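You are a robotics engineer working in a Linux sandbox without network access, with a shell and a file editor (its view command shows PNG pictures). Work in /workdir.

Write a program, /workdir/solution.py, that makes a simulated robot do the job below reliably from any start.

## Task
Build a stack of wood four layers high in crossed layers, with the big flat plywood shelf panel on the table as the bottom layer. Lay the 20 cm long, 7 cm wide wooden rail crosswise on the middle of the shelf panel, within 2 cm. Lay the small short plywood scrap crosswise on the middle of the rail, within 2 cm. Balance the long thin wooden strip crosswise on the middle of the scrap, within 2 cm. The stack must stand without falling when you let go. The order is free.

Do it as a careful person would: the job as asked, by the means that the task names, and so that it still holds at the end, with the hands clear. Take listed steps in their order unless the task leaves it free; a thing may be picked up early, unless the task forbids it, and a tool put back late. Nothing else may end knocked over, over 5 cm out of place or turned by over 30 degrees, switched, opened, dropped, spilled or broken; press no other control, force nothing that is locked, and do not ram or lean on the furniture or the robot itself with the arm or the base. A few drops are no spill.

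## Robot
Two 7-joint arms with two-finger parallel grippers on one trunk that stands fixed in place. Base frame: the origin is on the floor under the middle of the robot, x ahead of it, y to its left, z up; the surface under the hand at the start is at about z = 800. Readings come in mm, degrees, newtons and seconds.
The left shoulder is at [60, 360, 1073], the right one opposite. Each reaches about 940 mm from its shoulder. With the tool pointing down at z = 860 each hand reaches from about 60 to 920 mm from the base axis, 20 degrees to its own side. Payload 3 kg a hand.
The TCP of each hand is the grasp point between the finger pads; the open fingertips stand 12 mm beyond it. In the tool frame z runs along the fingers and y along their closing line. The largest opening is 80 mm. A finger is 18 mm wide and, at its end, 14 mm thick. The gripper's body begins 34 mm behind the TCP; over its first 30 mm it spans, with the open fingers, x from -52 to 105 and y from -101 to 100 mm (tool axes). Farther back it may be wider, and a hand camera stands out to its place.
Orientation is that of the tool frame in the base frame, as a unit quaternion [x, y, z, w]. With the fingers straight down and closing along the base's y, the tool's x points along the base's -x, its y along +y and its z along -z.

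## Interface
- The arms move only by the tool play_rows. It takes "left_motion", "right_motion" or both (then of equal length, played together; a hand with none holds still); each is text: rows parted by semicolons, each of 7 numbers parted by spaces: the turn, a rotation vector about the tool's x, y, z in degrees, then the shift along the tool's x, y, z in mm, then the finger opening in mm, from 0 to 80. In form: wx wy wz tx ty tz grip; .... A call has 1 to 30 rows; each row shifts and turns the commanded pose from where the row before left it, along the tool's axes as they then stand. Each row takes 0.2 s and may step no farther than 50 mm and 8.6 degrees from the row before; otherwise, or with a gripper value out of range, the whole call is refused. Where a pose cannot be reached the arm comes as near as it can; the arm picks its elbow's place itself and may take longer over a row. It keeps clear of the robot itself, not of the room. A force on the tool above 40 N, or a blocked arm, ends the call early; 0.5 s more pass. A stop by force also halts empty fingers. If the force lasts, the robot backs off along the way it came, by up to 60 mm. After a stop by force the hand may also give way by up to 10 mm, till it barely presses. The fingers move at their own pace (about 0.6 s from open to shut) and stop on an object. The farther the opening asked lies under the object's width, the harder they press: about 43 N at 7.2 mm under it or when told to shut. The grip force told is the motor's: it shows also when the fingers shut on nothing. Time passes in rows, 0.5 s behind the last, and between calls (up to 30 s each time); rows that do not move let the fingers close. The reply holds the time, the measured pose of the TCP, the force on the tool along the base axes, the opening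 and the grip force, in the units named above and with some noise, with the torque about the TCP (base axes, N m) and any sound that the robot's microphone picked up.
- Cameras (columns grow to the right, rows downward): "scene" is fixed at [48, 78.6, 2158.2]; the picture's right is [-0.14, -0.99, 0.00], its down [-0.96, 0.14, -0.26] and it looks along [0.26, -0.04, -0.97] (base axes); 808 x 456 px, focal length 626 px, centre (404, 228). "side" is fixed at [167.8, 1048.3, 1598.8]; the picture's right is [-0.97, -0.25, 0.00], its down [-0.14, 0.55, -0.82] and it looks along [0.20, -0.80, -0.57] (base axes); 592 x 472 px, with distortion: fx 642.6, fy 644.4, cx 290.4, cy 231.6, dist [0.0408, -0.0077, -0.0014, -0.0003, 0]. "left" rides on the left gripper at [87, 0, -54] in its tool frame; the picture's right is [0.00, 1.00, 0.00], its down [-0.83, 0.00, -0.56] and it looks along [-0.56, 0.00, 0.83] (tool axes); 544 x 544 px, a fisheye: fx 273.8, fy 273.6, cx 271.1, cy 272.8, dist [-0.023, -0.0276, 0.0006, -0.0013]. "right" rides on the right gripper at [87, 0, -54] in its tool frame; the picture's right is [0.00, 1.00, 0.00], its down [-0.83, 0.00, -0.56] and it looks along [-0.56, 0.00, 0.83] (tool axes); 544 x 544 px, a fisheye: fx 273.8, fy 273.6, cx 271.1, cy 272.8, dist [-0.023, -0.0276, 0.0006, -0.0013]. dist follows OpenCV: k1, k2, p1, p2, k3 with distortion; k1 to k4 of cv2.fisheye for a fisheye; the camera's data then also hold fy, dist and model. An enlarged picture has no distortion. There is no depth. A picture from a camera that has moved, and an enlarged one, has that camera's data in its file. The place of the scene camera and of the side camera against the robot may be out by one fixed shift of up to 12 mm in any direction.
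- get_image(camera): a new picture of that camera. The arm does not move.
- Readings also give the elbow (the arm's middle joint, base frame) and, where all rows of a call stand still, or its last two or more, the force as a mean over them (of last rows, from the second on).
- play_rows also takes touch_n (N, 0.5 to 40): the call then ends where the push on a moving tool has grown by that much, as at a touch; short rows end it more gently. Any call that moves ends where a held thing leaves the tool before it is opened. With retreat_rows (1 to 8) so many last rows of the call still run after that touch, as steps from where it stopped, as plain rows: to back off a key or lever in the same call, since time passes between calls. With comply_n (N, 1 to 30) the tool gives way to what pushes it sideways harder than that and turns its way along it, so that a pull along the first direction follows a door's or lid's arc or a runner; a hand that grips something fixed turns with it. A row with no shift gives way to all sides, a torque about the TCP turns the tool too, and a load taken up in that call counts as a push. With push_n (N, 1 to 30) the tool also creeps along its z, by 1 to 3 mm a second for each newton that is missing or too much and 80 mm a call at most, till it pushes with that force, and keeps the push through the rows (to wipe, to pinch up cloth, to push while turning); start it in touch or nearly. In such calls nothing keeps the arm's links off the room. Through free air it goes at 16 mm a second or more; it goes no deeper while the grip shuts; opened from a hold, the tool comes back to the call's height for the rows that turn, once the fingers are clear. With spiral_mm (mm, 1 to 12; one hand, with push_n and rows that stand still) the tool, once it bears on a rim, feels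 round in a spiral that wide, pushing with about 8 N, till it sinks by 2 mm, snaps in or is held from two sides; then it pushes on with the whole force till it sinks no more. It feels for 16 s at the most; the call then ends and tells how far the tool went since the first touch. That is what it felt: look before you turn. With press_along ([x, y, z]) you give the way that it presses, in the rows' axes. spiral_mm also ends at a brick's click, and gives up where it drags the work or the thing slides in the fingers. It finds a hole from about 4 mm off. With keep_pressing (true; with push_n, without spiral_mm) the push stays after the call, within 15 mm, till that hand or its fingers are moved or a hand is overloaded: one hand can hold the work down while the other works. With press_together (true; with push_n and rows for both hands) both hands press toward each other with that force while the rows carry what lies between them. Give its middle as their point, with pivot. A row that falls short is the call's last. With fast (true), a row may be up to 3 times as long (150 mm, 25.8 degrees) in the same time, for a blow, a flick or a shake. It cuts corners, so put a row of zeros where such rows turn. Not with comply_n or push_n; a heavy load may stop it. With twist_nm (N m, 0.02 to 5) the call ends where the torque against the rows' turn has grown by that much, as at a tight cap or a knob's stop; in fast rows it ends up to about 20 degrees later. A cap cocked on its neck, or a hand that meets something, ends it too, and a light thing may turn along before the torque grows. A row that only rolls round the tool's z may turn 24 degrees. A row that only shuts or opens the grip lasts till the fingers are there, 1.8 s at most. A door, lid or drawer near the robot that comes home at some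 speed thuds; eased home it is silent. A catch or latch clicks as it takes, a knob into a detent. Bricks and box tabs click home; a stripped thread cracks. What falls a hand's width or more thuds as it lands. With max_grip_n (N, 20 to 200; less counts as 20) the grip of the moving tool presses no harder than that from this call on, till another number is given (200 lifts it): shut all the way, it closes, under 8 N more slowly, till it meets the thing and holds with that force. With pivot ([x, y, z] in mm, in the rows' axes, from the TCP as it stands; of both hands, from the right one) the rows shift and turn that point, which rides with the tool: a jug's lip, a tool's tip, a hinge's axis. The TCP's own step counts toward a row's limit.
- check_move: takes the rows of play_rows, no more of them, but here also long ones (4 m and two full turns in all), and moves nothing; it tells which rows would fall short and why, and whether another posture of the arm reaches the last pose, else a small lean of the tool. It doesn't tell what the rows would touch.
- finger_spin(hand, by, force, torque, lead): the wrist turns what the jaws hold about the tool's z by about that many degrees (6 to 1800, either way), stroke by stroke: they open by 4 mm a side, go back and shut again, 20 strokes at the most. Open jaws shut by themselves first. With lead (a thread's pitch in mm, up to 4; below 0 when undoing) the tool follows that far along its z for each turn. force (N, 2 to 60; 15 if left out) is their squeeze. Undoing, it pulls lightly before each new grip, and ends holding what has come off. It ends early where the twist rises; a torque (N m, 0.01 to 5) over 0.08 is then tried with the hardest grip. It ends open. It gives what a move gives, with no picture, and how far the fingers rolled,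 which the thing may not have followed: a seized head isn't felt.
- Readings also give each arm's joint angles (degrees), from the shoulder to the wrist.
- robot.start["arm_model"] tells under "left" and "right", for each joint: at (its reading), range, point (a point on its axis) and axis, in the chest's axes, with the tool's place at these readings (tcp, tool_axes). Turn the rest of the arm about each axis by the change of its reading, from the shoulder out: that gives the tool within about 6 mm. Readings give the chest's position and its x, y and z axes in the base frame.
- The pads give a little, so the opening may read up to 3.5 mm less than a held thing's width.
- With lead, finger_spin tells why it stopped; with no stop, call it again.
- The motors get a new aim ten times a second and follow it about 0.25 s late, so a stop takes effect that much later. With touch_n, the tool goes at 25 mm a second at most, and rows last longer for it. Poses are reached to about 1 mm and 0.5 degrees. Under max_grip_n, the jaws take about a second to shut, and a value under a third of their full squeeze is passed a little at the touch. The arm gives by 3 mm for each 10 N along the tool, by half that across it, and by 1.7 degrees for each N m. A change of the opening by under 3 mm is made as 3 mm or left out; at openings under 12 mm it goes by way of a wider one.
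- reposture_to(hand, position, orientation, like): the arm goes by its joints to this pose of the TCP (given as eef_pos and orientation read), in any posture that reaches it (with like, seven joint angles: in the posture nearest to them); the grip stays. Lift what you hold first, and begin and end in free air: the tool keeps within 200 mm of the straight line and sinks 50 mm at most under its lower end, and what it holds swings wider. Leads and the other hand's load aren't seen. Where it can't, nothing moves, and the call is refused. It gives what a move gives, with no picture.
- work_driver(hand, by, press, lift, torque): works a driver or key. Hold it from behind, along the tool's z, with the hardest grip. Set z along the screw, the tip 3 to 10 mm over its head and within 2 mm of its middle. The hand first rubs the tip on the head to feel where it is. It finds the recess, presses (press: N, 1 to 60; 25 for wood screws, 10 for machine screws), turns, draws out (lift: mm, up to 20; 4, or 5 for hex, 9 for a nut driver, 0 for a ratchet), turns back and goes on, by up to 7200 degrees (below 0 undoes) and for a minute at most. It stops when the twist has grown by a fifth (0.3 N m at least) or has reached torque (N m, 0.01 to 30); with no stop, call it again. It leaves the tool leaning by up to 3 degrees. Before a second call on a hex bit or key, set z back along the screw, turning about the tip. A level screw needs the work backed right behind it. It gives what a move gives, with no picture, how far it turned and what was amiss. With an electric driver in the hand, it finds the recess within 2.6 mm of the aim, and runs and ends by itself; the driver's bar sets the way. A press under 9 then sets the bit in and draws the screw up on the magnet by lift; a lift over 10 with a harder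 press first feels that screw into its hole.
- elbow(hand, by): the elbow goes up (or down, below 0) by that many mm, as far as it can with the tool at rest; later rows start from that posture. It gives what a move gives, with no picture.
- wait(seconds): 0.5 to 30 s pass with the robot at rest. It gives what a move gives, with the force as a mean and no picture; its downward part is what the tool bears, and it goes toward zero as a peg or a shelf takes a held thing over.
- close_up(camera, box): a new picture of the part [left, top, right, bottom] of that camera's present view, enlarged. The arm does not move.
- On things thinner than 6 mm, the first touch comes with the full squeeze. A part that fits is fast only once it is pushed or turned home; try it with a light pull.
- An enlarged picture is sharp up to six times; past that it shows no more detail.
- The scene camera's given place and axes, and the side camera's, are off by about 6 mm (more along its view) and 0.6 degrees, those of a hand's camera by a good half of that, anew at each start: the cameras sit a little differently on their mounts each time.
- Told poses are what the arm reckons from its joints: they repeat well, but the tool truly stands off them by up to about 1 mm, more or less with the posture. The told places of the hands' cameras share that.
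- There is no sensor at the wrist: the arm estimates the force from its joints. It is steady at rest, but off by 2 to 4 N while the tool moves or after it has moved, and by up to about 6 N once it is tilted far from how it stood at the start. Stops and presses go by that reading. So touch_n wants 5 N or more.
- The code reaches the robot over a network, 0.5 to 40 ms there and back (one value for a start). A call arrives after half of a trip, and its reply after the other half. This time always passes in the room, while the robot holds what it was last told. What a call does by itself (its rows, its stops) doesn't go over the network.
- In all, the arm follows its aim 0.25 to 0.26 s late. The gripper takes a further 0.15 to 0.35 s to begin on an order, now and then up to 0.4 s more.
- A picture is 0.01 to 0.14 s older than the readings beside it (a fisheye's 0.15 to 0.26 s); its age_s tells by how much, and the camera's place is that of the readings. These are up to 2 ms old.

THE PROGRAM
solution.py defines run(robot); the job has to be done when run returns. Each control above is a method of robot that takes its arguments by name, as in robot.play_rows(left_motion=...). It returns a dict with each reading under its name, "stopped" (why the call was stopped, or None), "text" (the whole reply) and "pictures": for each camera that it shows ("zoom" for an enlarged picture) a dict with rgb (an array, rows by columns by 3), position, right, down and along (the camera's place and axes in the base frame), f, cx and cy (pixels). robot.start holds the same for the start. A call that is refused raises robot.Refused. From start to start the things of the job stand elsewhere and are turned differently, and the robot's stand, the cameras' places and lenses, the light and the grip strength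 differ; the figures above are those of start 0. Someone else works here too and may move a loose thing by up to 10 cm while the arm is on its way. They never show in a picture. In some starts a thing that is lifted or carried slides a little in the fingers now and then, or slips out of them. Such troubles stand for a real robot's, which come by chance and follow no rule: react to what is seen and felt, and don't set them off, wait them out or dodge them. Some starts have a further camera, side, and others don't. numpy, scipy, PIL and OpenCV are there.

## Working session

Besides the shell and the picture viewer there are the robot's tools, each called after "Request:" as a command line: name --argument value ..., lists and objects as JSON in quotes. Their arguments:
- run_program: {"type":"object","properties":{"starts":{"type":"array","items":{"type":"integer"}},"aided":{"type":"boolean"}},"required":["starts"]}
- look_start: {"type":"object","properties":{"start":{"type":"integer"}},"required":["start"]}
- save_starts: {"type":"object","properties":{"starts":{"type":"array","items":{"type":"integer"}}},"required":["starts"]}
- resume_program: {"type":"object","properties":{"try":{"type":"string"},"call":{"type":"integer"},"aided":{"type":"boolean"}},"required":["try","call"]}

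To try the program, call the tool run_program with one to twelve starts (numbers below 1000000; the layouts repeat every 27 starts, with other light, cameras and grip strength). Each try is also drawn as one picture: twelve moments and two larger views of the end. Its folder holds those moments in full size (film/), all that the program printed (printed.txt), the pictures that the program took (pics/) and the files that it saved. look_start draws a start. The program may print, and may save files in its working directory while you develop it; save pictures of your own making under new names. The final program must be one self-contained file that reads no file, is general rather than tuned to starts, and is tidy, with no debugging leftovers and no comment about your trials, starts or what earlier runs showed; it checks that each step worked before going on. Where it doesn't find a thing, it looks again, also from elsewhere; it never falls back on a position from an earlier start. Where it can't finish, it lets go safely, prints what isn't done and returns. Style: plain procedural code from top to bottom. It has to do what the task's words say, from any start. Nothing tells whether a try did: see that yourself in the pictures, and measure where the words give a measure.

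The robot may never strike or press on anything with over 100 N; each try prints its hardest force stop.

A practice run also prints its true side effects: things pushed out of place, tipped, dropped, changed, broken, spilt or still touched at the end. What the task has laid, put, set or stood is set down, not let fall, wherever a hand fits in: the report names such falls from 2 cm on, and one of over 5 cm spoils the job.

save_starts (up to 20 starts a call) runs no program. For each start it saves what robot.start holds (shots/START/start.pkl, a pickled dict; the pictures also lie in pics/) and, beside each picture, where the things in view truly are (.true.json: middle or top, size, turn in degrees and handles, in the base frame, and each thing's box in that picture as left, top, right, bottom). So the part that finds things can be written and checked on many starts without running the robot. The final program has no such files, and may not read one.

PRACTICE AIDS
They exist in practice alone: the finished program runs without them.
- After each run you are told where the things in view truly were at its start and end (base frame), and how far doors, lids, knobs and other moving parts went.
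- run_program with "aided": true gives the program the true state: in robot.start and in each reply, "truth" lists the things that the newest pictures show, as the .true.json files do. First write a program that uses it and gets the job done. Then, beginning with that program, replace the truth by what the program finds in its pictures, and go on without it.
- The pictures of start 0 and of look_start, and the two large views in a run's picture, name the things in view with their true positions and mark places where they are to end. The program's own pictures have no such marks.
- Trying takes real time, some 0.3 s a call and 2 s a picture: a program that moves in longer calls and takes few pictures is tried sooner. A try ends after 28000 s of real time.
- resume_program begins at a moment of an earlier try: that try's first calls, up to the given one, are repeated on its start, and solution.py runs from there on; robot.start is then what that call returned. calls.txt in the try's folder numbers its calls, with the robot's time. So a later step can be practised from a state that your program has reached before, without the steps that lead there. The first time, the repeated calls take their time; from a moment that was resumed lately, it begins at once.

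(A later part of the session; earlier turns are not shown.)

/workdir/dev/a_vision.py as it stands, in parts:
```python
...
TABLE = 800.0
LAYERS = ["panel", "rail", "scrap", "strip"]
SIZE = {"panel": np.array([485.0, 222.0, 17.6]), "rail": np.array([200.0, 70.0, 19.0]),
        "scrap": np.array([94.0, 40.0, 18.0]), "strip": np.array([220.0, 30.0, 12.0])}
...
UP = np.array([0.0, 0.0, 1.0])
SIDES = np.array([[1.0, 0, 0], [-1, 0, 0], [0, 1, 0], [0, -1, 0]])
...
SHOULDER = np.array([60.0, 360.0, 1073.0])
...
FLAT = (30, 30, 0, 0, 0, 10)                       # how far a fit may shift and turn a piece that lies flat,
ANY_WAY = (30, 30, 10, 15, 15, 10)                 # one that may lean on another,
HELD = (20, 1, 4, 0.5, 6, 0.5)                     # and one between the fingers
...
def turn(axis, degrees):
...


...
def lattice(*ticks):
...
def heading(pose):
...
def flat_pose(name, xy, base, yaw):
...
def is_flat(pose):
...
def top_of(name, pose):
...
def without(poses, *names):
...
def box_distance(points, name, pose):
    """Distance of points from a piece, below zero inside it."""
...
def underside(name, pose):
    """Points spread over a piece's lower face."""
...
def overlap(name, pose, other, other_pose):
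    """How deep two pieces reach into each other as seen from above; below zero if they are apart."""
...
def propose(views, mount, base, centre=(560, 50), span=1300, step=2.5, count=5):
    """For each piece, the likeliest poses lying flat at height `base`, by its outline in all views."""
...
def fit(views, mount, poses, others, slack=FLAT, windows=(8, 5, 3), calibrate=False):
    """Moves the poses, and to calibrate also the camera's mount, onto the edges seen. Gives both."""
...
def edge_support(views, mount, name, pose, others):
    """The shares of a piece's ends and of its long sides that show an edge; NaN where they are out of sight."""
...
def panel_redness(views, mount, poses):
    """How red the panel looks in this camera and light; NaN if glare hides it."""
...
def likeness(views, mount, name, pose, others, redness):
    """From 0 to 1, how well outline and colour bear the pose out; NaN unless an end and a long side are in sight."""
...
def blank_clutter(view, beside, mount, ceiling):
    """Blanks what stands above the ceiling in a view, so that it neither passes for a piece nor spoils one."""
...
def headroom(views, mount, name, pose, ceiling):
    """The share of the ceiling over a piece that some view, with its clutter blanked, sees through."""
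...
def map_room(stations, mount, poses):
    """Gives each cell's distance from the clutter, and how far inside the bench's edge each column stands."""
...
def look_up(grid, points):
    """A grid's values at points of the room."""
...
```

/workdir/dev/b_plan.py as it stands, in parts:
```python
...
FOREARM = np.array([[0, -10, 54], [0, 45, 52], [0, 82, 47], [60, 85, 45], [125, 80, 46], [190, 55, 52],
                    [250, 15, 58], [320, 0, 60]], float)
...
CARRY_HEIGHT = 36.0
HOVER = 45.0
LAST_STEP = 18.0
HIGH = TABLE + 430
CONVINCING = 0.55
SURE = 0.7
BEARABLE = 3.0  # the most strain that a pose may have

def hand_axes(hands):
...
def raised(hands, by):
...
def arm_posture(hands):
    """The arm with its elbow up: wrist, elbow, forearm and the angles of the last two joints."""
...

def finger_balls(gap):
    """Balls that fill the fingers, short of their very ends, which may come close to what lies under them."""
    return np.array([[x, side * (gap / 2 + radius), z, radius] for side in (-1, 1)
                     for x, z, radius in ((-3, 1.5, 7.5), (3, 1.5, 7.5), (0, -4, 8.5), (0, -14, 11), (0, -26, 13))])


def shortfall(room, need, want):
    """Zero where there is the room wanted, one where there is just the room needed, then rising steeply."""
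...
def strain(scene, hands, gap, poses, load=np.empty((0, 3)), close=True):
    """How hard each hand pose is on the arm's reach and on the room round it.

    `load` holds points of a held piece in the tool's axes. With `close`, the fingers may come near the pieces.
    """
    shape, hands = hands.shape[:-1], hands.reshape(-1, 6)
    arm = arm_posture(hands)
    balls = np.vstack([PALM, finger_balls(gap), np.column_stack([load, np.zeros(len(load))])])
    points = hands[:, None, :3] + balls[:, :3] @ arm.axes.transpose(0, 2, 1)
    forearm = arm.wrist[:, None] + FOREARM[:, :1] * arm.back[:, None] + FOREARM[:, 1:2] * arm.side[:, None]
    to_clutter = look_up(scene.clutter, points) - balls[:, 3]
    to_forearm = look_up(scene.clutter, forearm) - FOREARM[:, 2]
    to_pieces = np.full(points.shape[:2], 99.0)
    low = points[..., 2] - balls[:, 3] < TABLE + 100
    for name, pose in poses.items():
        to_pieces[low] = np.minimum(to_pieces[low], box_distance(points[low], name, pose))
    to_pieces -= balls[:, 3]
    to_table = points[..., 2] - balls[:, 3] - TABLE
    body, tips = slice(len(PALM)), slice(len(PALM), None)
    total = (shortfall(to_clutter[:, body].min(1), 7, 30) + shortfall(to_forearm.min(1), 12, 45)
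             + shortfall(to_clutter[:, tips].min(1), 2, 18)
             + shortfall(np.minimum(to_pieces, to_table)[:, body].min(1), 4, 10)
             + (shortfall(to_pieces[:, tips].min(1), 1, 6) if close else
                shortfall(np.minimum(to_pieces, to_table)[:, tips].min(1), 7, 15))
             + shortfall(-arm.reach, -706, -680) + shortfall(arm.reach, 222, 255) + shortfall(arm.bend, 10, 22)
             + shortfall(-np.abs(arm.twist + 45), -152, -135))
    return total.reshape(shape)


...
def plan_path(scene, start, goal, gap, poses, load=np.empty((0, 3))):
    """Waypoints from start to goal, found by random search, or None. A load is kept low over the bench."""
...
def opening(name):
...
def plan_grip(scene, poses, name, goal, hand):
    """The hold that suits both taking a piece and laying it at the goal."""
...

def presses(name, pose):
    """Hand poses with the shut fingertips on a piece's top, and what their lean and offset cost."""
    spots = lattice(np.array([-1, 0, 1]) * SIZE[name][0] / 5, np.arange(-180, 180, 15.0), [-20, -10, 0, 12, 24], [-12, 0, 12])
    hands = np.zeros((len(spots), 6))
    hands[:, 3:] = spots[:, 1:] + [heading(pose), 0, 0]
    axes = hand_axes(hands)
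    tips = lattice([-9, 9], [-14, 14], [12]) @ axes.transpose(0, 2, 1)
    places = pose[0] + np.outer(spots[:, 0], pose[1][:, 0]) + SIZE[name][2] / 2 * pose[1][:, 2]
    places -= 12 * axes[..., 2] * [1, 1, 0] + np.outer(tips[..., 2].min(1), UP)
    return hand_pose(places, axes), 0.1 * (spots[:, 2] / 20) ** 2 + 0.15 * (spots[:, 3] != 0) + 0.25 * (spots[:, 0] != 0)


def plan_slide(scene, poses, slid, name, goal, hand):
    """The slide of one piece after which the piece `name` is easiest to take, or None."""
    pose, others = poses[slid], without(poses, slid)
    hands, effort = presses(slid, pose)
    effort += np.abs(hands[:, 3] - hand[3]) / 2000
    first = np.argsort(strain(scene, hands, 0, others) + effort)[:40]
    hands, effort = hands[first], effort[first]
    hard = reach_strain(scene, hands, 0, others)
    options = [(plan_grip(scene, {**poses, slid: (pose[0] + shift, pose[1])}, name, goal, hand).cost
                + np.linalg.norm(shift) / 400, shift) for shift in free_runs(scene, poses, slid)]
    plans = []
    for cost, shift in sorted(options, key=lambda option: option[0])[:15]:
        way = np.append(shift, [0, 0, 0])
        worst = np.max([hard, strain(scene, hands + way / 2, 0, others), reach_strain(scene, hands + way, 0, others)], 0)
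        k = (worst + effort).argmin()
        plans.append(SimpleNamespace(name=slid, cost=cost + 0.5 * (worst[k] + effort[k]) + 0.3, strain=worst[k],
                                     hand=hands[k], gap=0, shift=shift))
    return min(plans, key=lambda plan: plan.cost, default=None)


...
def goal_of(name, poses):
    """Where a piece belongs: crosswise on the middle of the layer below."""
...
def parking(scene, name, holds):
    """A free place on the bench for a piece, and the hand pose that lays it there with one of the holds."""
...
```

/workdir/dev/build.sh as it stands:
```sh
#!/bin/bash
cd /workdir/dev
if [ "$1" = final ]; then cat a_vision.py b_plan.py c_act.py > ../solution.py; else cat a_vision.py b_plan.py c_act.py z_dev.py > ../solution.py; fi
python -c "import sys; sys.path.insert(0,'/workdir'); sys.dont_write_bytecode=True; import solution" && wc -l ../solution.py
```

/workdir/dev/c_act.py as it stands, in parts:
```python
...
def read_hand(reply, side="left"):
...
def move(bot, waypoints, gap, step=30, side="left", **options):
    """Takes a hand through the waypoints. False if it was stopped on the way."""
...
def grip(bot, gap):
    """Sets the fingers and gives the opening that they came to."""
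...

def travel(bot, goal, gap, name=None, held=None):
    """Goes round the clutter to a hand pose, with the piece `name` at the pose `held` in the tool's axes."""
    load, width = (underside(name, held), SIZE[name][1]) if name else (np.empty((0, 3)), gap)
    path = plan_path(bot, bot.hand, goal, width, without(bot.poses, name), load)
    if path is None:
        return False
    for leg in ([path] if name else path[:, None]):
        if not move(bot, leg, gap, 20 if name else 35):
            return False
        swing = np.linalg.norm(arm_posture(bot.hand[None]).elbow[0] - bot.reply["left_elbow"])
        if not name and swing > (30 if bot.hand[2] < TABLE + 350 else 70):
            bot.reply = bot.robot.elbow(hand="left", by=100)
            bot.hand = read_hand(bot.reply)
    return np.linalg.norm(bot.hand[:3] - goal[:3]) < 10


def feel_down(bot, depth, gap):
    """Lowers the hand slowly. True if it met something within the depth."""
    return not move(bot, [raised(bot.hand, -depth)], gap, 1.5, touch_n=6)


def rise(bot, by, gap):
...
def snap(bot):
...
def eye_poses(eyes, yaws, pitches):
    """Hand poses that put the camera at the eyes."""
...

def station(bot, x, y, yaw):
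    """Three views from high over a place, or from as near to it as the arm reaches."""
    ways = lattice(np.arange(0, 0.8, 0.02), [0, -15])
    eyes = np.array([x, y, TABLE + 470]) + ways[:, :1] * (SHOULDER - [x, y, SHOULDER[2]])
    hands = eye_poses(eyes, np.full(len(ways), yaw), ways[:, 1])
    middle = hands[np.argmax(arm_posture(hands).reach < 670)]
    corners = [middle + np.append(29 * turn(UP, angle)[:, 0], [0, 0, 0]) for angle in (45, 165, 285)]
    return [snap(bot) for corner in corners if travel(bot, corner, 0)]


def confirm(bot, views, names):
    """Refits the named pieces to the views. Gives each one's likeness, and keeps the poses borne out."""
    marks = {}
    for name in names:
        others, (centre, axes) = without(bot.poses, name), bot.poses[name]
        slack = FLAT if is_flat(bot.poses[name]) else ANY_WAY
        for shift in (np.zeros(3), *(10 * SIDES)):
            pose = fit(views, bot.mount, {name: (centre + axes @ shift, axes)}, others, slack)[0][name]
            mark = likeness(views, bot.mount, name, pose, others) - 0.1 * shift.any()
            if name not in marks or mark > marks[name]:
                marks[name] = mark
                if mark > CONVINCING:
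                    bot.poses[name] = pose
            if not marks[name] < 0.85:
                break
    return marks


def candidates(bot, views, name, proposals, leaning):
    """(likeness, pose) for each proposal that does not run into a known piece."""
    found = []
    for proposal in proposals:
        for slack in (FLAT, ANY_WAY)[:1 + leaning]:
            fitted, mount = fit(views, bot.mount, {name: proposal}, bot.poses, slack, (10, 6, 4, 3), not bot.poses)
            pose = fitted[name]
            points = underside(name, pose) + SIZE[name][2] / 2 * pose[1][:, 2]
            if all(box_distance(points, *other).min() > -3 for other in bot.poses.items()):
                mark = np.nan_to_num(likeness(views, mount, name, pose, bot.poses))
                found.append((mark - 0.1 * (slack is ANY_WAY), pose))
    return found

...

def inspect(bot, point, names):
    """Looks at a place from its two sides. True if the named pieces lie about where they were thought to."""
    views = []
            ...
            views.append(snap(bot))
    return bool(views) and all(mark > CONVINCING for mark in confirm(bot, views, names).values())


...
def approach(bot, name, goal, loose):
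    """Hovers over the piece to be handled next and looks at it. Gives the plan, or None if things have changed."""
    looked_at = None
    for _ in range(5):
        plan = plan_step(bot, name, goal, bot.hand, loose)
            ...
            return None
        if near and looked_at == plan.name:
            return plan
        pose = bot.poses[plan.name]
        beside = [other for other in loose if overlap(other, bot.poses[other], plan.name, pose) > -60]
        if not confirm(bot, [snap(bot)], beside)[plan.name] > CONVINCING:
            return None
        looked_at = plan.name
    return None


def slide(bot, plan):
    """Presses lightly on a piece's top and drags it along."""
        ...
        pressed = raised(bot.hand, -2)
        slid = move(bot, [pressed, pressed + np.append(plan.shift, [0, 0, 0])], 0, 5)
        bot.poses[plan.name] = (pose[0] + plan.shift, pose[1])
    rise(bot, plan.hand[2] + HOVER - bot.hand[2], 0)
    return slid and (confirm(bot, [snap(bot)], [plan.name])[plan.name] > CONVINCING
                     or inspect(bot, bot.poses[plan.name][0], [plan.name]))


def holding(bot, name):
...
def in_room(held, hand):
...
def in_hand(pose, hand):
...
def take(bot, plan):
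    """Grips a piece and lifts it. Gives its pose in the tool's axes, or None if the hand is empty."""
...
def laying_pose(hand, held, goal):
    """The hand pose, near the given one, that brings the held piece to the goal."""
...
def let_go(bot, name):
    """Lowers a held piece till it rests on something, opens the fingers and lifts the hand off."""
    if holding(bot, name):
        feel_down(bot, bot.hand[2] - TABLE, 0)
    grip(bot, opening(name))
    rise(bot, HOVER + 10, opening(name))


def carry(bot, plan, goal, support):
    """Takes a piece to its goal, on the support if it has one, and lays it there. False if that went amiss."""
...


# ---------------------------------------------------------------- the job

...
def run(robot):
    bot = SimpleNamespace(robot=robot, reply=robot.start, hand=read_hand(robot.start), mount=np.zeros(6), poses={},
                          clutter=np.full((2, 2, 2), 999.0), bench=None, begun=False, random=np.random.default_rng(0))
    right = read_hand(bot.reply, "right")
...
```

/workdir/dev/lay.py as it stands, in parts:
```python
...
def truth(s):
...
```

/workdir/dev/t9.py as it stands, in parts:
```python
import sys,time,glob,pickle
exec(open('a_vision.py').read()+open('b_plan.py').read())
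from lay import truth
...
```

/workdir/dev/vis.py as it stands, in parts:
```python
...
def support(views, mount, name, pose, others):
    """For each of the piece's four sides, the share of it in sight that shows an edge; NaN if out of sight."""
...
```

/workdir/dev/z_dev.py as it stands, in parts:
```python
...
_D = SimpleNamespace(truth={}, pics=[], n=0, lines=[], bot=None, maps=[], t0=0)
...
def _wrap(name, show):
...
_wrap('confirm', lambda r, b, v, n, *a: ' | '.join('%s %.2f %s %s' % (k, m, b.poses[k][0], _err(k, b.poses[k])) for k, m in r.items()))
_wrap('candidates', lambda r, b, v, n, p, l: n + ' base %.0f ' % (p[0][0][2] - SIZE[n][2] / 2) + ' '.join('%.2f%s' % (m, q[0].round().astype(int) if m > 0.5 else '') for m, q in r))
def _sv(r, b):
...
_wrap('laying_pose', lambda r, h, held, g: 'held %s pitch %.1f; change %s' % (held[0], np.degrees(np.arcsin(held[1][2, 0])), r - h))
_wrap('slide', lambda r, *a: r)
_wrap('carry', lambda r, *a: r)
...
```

```bash
cd /workdir/dev && python - <<'EOF'
s=open('b_plan.py').read()
def rep(a,b):
    global s
    assert s.count(a)==1,(s.count(a),a)
    s=s.replace(a,b)
rep('''def finger_balls(gap):''','''def forearm_room(scene, arm):
    balls = arm.wrist[:, None] + FOREARM[:, :1] * arm.back[:, None] + FOREARM[:, 1:2] * arm.side[:, None]
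    return (look_up(scene.clutter, balls) - FOREARM[:, 2]).min(1)


def finger_balls(gap):''')
rep('''    forearm = arm.wrist[:, None] + FOREARM[:, :1] * arm.back[:, None] + FOREARM[:, 1:2] * arm.side[:, None]
''','')
rep('''    to_forearm = look_up(scene.clutter, forearm) - FOREARM[:, 2]
''','')
rep('''shortfall(to_forearm.min(1), 12, 45)''','''shortfall(forearm_room(scene, arm), 22, 55)''')
rep('''CONVINCING = 0.55
SURE = 0.7
''','''CONVINCING = 0.57
SURE = 0.7
''')
rep('''def presses(name, pose):''','''def slid_by(name, poses, shift):
    """A piece's pose after a slide. One that leans comes to lie flat once it is off the others."""
    pose = (poses[name][0] + shift, poses[name][1])
    if is_flat(pose) or any(overlap(name, pose, *other) > -5 for other in without(poses, name).items()):
        return pose
    return flat_pose(name, pose[0], TABLE, heading(pose))


def presses(name, pose):''')
rep('''plan_grip(scene, {**poses, slid: (pose[0] + shift, pose[1])}, name, goal, hand)''','''plan_grip(scene, {**poses, slid: slid_by(slid, poses, shift)}, name, goal, hand)''')
open('b_plan.py','w').write(s)

s=open('c_act.py').read()
a=s.index('def travel'); b=s.index('def feel_down')
s=s[:a]+'''def travel(bot, goal, gap, name=None, held=None):
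    """Goes round the clutter to a hand pose, with the piece `name` at the pose `held` in the tool's axes."""
    load, width = (underside(name, held), SIZE[name][1]) if name else (np.empty((0, 3)), gap)
    path = plan_path(bot, bot.hand, goal, width, without(bot.poses, name), load)
    if path is None:
        return False
    for waypoint in path:
        room = forearm_room(bot, arm_posture(np.linspace(bot.hand, waypoint, 20))).min()
        # The elbow swings out as the hand moves; close to the clutter it is brought back up every little way.
        stops = 1 + (room < 80) * int(np.linalg.norm((waypoint - bot.hand) * [1, 1, 1, 3, 3, 3]) / 130)
        for stop in np.linspace(bot.hand, waypoint, stops + 1)[1:]:
            if not move(bot, [stop], gap, 20 if name else 35):
                return False
            swing = np.linalg.norm(arm_posture(bot.hand[None]).elbow[0] - bot.reply["left_elbow"])
            if swing > np.clip(0.4 * room, 20, 70):
                bot.reply = bot.robot.elbow(hand="left", by=100)
                bot.hand = read_hand(bot.reply)
    return np.linalg.norm(bot.hand[:3] - goal[:3]) < 10


'''+s[b:]
a=s.index('def station'); b=s.index('def inspect')
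s=s[:a]+'''def station(bot, x, y, yaw):
    """Three views from high over a place, or from as near to it as the arm reaches; none if it cannot get there."""
    x, y = np.array([x, y]) + bot.begun * bot.random.uniform(-30, 30, 2)
    ways = lattice(np.arange(0, 0.8, 0.02), [0, -15])
    eyes = np.array([x, y, TABLE + 470]) + ways[:, :1] * (SHOULDER - [x, y, SHOULDER[2]])
    hands = eye_poses(eyes, np.full(len(ways), yaw), ways[:, 1])
    middle = hands[np.argmax(arm_posture(hands).reach < 670)]
    corners = [middle + np.append(29 * turn(UP, angle)[:, 0], [0, 0, 0]) for angle in (45, 165, 285)]
    views = [snap(bot) for corner in corners if travel(bot, corner, 0)]
    if len(views) < 3:
        return []
    blank_clutter(views[0], views[1:], bot.mount, bot.ceiling)
    return [views]


def confirm(bot, views, names):
    """Refits the named pieces to the views. Gives each one's likeness, and keeps the poses borne out."""
    marks = {}
    for name in names:
        others, (centre, axes) = without(bot.poses, name), bot.poses[name]
        slack = FLAT if is_flat(bot.poses[name]) else ANY_WAY
        found = []
        for shift in (np.zeros(3), *(8 * SIDES), *(18 * SIDES)):
            pose = fit(views, bot.mount, {name: (centre + axes @ shift, axes)}, others, slack)[0][name]
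            mark = np.nan_to_num(likeness(views, bot.mount, name, pose, others, bot.redness))
            found.append((mark - np.linalg.norm(pose[0] - centre) / 200, mark, pose))
            if mark > 0.85:
                break
        _, marks[name], pose = max(found, key=lambda entry: entry[0])
        if marks[name] > CONVINCING:
            bot.poses[name] = pose
    return marks


def rests(name, pose, poses):
    """Whether a piece could lie so: clear of the others, and borne by the bench or by them."""
    foot = underside(name, pose)
    if any(box_distance(foot + SIZE[name][2] / 2 * pose[1][:, 2], *other).min() < -3 for other in poses.items()):
        return False
    on_bench = abs(foot[:, 2].min() - TABLE) < 5
    on_piece = any(overlap(name, pose, *other) > 0 and box_distance(foot, *other).min() < 10 for other in poses.items())
    return on_bench or on_piece if is_flat(pose) else on_piece and foot[:, 2].min() > TABLE - 5


def candidates(bot, views, name, proposals, slack):
    """(likeness, pose) for each proposal that fits to a place where a piece could lie."""
    found = []
    for proposal in proposals:
        fitted, mount = fit(views, bot.mount, {name: proposal}, bot.poses, slack, (10, 6, 4, 3), not bot.poses)
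        pose = fitted[name]
        if rests(name, pose, bot.poses) and headroom(views, mount, name, pose, bot.ceiling) > 0.7:
            mark = np.nan_to_num(likeness(views, mount, name, pose, bot.poses, bot.redness))
            found.append((mark - 0.1 * (slack is ANY_WAY), pose))
    return found


def search(bot, views, name, on_bench):
    """The likeliest pose of a piece, as (likeness, pose): flat on the bench, else on another piece, else leaning."""
    found = [(0, None)] + candidates(bot, views, name, on_bench, FLAT)
    supports = [(top_of(other, pose), pose[0], SIZE[other][0] + SIZE[name][0] + 60)
                for other, pose in bot.poses.items() if is_flat(pose) and name != "panel"]
    for sunk, slack in ((0, FLAT), (9, ANY_WAY)):
        for top, centre, span in supports:
            if max(mark for mark, _ in found) < 0.8 and top < bot.ceiling - 20:
                found += candidates(bot, views, name, propose(views, bot.mount, top - sunk, centre, span)[name], slack)
    return max(found, key=lambda entry: entry[0])


def find_pieces(bot, stations):
    """Keeps the poses that the views bear out and searches for the other pieces. True if all four are sure."""
    views = [views[0] for views in stations]
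    if not views:
        return False
    marks = confirm(bot, views, list(bot.poses))
    bot.poses = {name: pose for name, pose in bot.poses.items() if marks[name] > SURE}
    on_bench = propose(views, bot.mount, TABLE) if len(bot.poses) < len(LAYERS) else {}
    for name in LAYERS:
        if name not in bot.poses:
            marks[name], pose = search(bot, views, name, on_bench[name])
            if marks[name] > CONVINCING:
                bot.poses[name] = pose
                calibrate(bot, views)
    return min(marks.values()) > SURE


def calibrate(bot, views):
    """Refines the camera's mount together with the pieces that lie flat, and notes the colour of the wood."""
    flat = {name: pose for name, pose in bot.poses.items() if is_flat(pose)}
    flat, bot.mount = fit(views, bot.mount, flat, bot.poses, FLAT, (6, 4, 3), calibrate=True)
    bot.poses.update(flat)
    if "panel" in bot.poses:
        bot.redness = panel_redness(views, bot.mount, bot.poses)


def survey(bot):
    """Finds all the pieces and maps the clutter. False if a piece is nowhere to be seen."""
    bot.ceiling = max([TABLE + 20] + [top_of(*piece) for piece in bot.poses.items()]) + 30
    stations = station(bot, 330, 280, 0) + station(bot, 330, -60, 20)
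    find_pieces(bot, stations)
    x, y = max((pose[0][:2] for pose in bot.poses.values()), key=lambda xy: xy[0], default=(600, 250))
    x, y = (x, y) if len(bot.poses) == len(LAYERS) else (x + 150, max(y, 250))
    stations += station(bot, x - 110, y - 50, 10) + station(bot, x, y + 120, -90)
    sure = find_pieces(bot, stations)
    for place in ((500, 450, -45), (250, 100, 0), (750, 200, -90), (500, -100, 0)):
        if sure or len(bot.poses) == len(LAYERS) and len(stations) > 5:
            break
        bot.ceiling += 10 * (len(bot.poses) < len(LAYERS))
        stations += station(bot, *place)
        sure = find_pieces(bot, stations)
    if len(bot.poses) < len(LAYERS):
        return False
    calibrate(bot, sum(stations, []))
    bot.clutter, bot.bench = map_room(stations, bot.mount, bot.poses)
    return True


'''+s[b:]
rep('''    return bool(views) and all(mark > CONVINCING for mark in confirm(bot, views, names).values())''','''    return bool(views) and min(confirm(bot, views, names).values()) > 0.66''')
rep('''    looked_at = None
    for _ in range(5):''','''    looked_at, inspected = None, False
    for _ in range(5):''')
rep('''        if near and looked_at == plan.name:''','''        if looked_at == plan.name and (near or inspected):''')
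rep('''        if not confirm(bot, [snap(bot)], beside)[plan.name] > CONVINCING:
            return None
''','''        inspected = confirm(bot, [snap(bot)], beside)[plan.name] < SURE
        if inspected and not inspect(bot, pose[0], [plan.name]):
            return None
''')
rep('''        slid = move(bot, [pressed, pressed + np.append(plan.shift, [0, 0, 0])], 0, 5)
        bot.poses[plan.name] = (pose[0] + plan.shift, pose[1])
''','''        follow = {} if is_flat(bot.poses[plan.name]) else {"push_n": 7, "press_along": (-UP @ hand_axes(pressed)).tolist()}
        slid = move(bot, [pressed, pressed + np.append(plan.shift, [0, 0, 0])], 0, 5, **follow)
        bot.poses[plan.name] = slid_by(plan.name, bot.poses, plan.shift)
''')
rep('''    pose = bot.poses[plan.name]
    touched''','''    touched''')
rep('''    return slid and (confirm(bot, [snap(bot)], [plan.name])[plan.name] > CONVINCING
''','''    return slid and (confirm(bot, [snap(bot)], [plan.name])[plan.name] > SURE
''')
a=s.index('def carry'); b=s.index('# ---------------------------------------------------------------- the job')
s=s[:a]+'''def aim(bot, name, held, lay, support):
    """Looks at the held piece over its support. Gives the hand pose to lay it with, or None if the support has gone."""
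    views, carried = [snap(bot)], in_room(held, bot.hand)
    seen = fit(views, bot.mount, {name: carried}, {}, HELD, (12, 6, 3))[0][name]
    marks = [np.nan_to_num(likeness(views, bot.mount, name, pose, {}, bot.redness)) for pose in (carried, seen)]
    if marks[1] > max(SURE, marks[0] + 0.15):
        carried = seen
    others = {**without(bot.poses, support), name: carried}
    below = fit(views, bot.mount, {support: bot.poses[support]}, others, FLAT, (5, 3))[0][support]
    shares = edge_support(views, bot.mount, support, below, others)
    shares = shares[np.isfinite(shares)]
    if len(shares) and shares.mean() < 0.5 and support not in bot.doubted:
        bot.doubted.add(support)
        return None
    lay = laying_pose(lay, in_hand(carried, bot.hand), goal_of(name, bot.poses))
    return lay if strain(bot, lay[None], opening(name), without(bot.poses, name))[0] < BEARABLE else None


def carry(bot, plan, goal, support):
    """Takes a piece to its goal, on the support if it has one, and lays it there. False if that went amiss."""
    name = plan.name
    held = take(bot, plan)
    if held is None:
        return False
    there = holding(bot, name) and travel(bot, raised(plan.lay, LAST_STEP if support else CARRY_HEIGHT), 0, name, held)
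    if there and support and holding(bot, name):
        lay = aim(bot, name, held, plan.lay, support)
        there = lay is not None and move(bot, [raised(lay, LAST_STEP)], 0, 5)
    if not there and holding(bot, name):
        goal, lay = parking(bot, name, plan.hold[None])
        if goal is not None:
            travel(bot, raised(lay, CARRY_HEIGHT), 0, name, held)
    laid = let_go(bot, name)
    if laid and goal is not None:
        bot.poses[name] = goal
    else:
        del bot.poses[name]
    return there and laid and inspect(bot, goal[0], LAYERS[:LAYERS.index(name) + 1] if support else [name])


'''+s[b:]
rep('''    """Lowers a held piece till it rests on something, opens the fingers and lifts the hand off."""
    if holding(bot, name):
        feel_down(bot, bot.hand[2] - TABLE, 0)
    grip(bot, opening(name))
    rise(bot, HOVER + 10, opening(name))
''','''    """Lowers a held piece till it rests on something and lifts the hand off. False if it had lost the piece."""
    laid = holding(bot, name) and feel_down(bot, bot.hand[2] - TABLE, 0) and holding(bot, name)
    grip(bot, opening(name))
    rise(bot, HOVER + 10, opening(name))
    return laid
''')
rep('''                          clutter=np.full((2, 2, 2), 999.0), bench=None, begun=False, random=np.random.default_rng(0))''','''                          redness=np.nan, ceiling=None, clutter=np.full((2, 2, 2), 999.0), bench=None, begun=False,
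                          doubted=set(), random=np.random.default_rng(0))''')
open('c_act.py','w').write(s)

s=open('z_dev.py').read()
rep("""_wrap('candidates', lambda r, b, v, n, p, l: n + ' base %.0f ' % (p[0][0][2] - SIZE[n][2] / 2) + ' '""","""_wrap('candidates', lambda r, b, v, n, p, l: n + ' views %d base %.0f ' % (len(v), p[0][0][2] - SIZE[n][2] / 2) + ' '""")
rep("""_wrap('slide', lambda r, *a: r)""","""def _aim(r, b, n, held, *a):
    t = _D.truth.get(n)
    return '%s' % (r is not None) + (' true held-expected %s tilt %s' % ((np.array(t['centre']) - _D.pics[-1]['hand'][:3]) @ hand_axes(_D.pics[-1]['hand']) - held[0], t.get('tilt')) if t else '')
_wrap('aim', _aim)
_wrap('slide', lambda r, *a: r)""")
open('z_dev.py','w').write(s)
EOF
cat t9.py; ./build.sh
```

```text
import sys,time,glob,pickle
exec(open('a_vision.py').read()+open('b_plan.py').read())
from lay import truth
np.set_printoptions(precision=0,suppress=True,linewidth=170)
TN={'panel':'plywood shelf panel','rail':'fir rail','scrap':'plywood scrap','strip':'fir trim strip'}
M={k:pickle.load(open(f'map_{k}.pkl','rb')) for k in (21,1,13,6)}
def scene_of(s):
    th=truth(s); off=np.array(th['brad nailer']['centre'][:2])-[556,60]; off=tuple((np.round(off/50)*50).astype(int))
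    k={(0,0):21,(50,0):1,(0,50):13,(300,0):6,(50,50):1}[off]
    c,b=M[k][:2]
    if off==(50,50): c=np.roll(c,8,1); b=np.roll(b,8,1)
    return SimpleNamespace(clutter=c,bench=b,random=np.random.default_rng(0),poses={n:flat_pose(n,th[TN[n]]['centre'],800,th[TN[n]]['yaw']) for n in LAYERS})
if __name__=='__main__':
  for s in map(int,sys.argv[1:]):
    sc=scene_of(s); hand=np.array([450,300,1200,0,0,0.]); t0=time.time()
    print('==',s)
    for i,n in enumerate(LAYERS[1:],1):
        for it in range(5):
            p=plan_step(sc,n,goal_of(n,sc.poses),hand,LAYERS[i:])
            if p is None:
                g=plan_grip(sc,sc.poses,n,goal_of(n,sc.poses),hand); print('  ',n,'NO PLAN',g.cost,g.hand,g.lay); break
            way=plan_path(sc,hand,raised(p.hand,HOVER),p.gap,sc.poses)
            if p.shift is not None:
                print('   slide',p.name,p.shift[:2],'cost %.2f strain %.2f'%(p.cost,p.strain),p.hand,'path',None if way is None else len(way))
                sc.poses[p.name]=(sc.poses[p.name][0]+p.shift,sc.poses[p.name][1]); hand=raised(p.hand,HOVER)+np.append(p.shift,[0,0,0])
            else:
                load=(underside(n,sc.poses[n])-p.hand[:3])@hand_axes(p.hand)
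                a=raised(p.hand,CARRY_HEIGHT); b=raised(p.lay,18)
                w2=plan_path(sc,a,b,SIZE[n][1],without(sc.poses,n),load)
                mx=None if w2 is None else round(strain(sc,spread_out(np.vstack([a,w2]),30),SIZE[n][1],without(sc.poses,n),load,False).max(),2)
                print('   take',n,'cost %.2f strain %.2f'%(p.cost,p.strain),p.hand[:5],p.lay[:5],'path',None if way is None else len(way),'carry',mx)
                sc.poses[n]=goal_of(n,sc.poses); hand=np.array([400,-100,1200,0,0,0.]); break
    print('   t %.0f'%(time.time()-t0))
1129 ../solution.py
```

```bash
cd /workdir/dev && (python t9.py $(seq 0 13) > o1.txt 2>&1 &) ; python t9.py $(seq 14 26) > o2.txt 2>&1; sleep 20; cat o1.txt o2.txt | grep -v '^   t ' | awk '/^==/{s=$2} /NO PLAN|None/{print s, $0; next} /strain/{for(i=1;i<=NF;i++) if($i=="strain") st=$(i+1); c=($(NF-1)=="carry")?$NF:0; if(st>0.45||c>0.8) print s,$0}' | sed 's/  */ /g'
```

```text
0 take rail cost 0.60 strain 0.51 [306. 131. 817. 0. 16.] [ 360. -170. 835. 0. 16.] path 1 carry 0.0
0 slide scrap [-39. 16.] cost 1.14 strain 0.81 [640. 328. 832. -45. -20. 0.] path 4
3 take scrap cost 0.71 strain 0.56 [715. 340. 817. 0. -15.] [ 367. -135. 854. -83. -15.] path 4 carry 0.37
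5 take scrap cost 0.73 strain 0.65 [605. 265. 816. -0. -10.] [ 315. -116. 853. -91. -10.] path 4 carry 0.29
21 slide scrap [-30. 30.] cost 1.78 strain 1.59 [648. 314. 835. -15. -20. -12.] path 4
25 slide scrap [-120. -50.] cost 1.56 strain 1.22 [697. 361. 833. -75. 0. 12.] path 4
```

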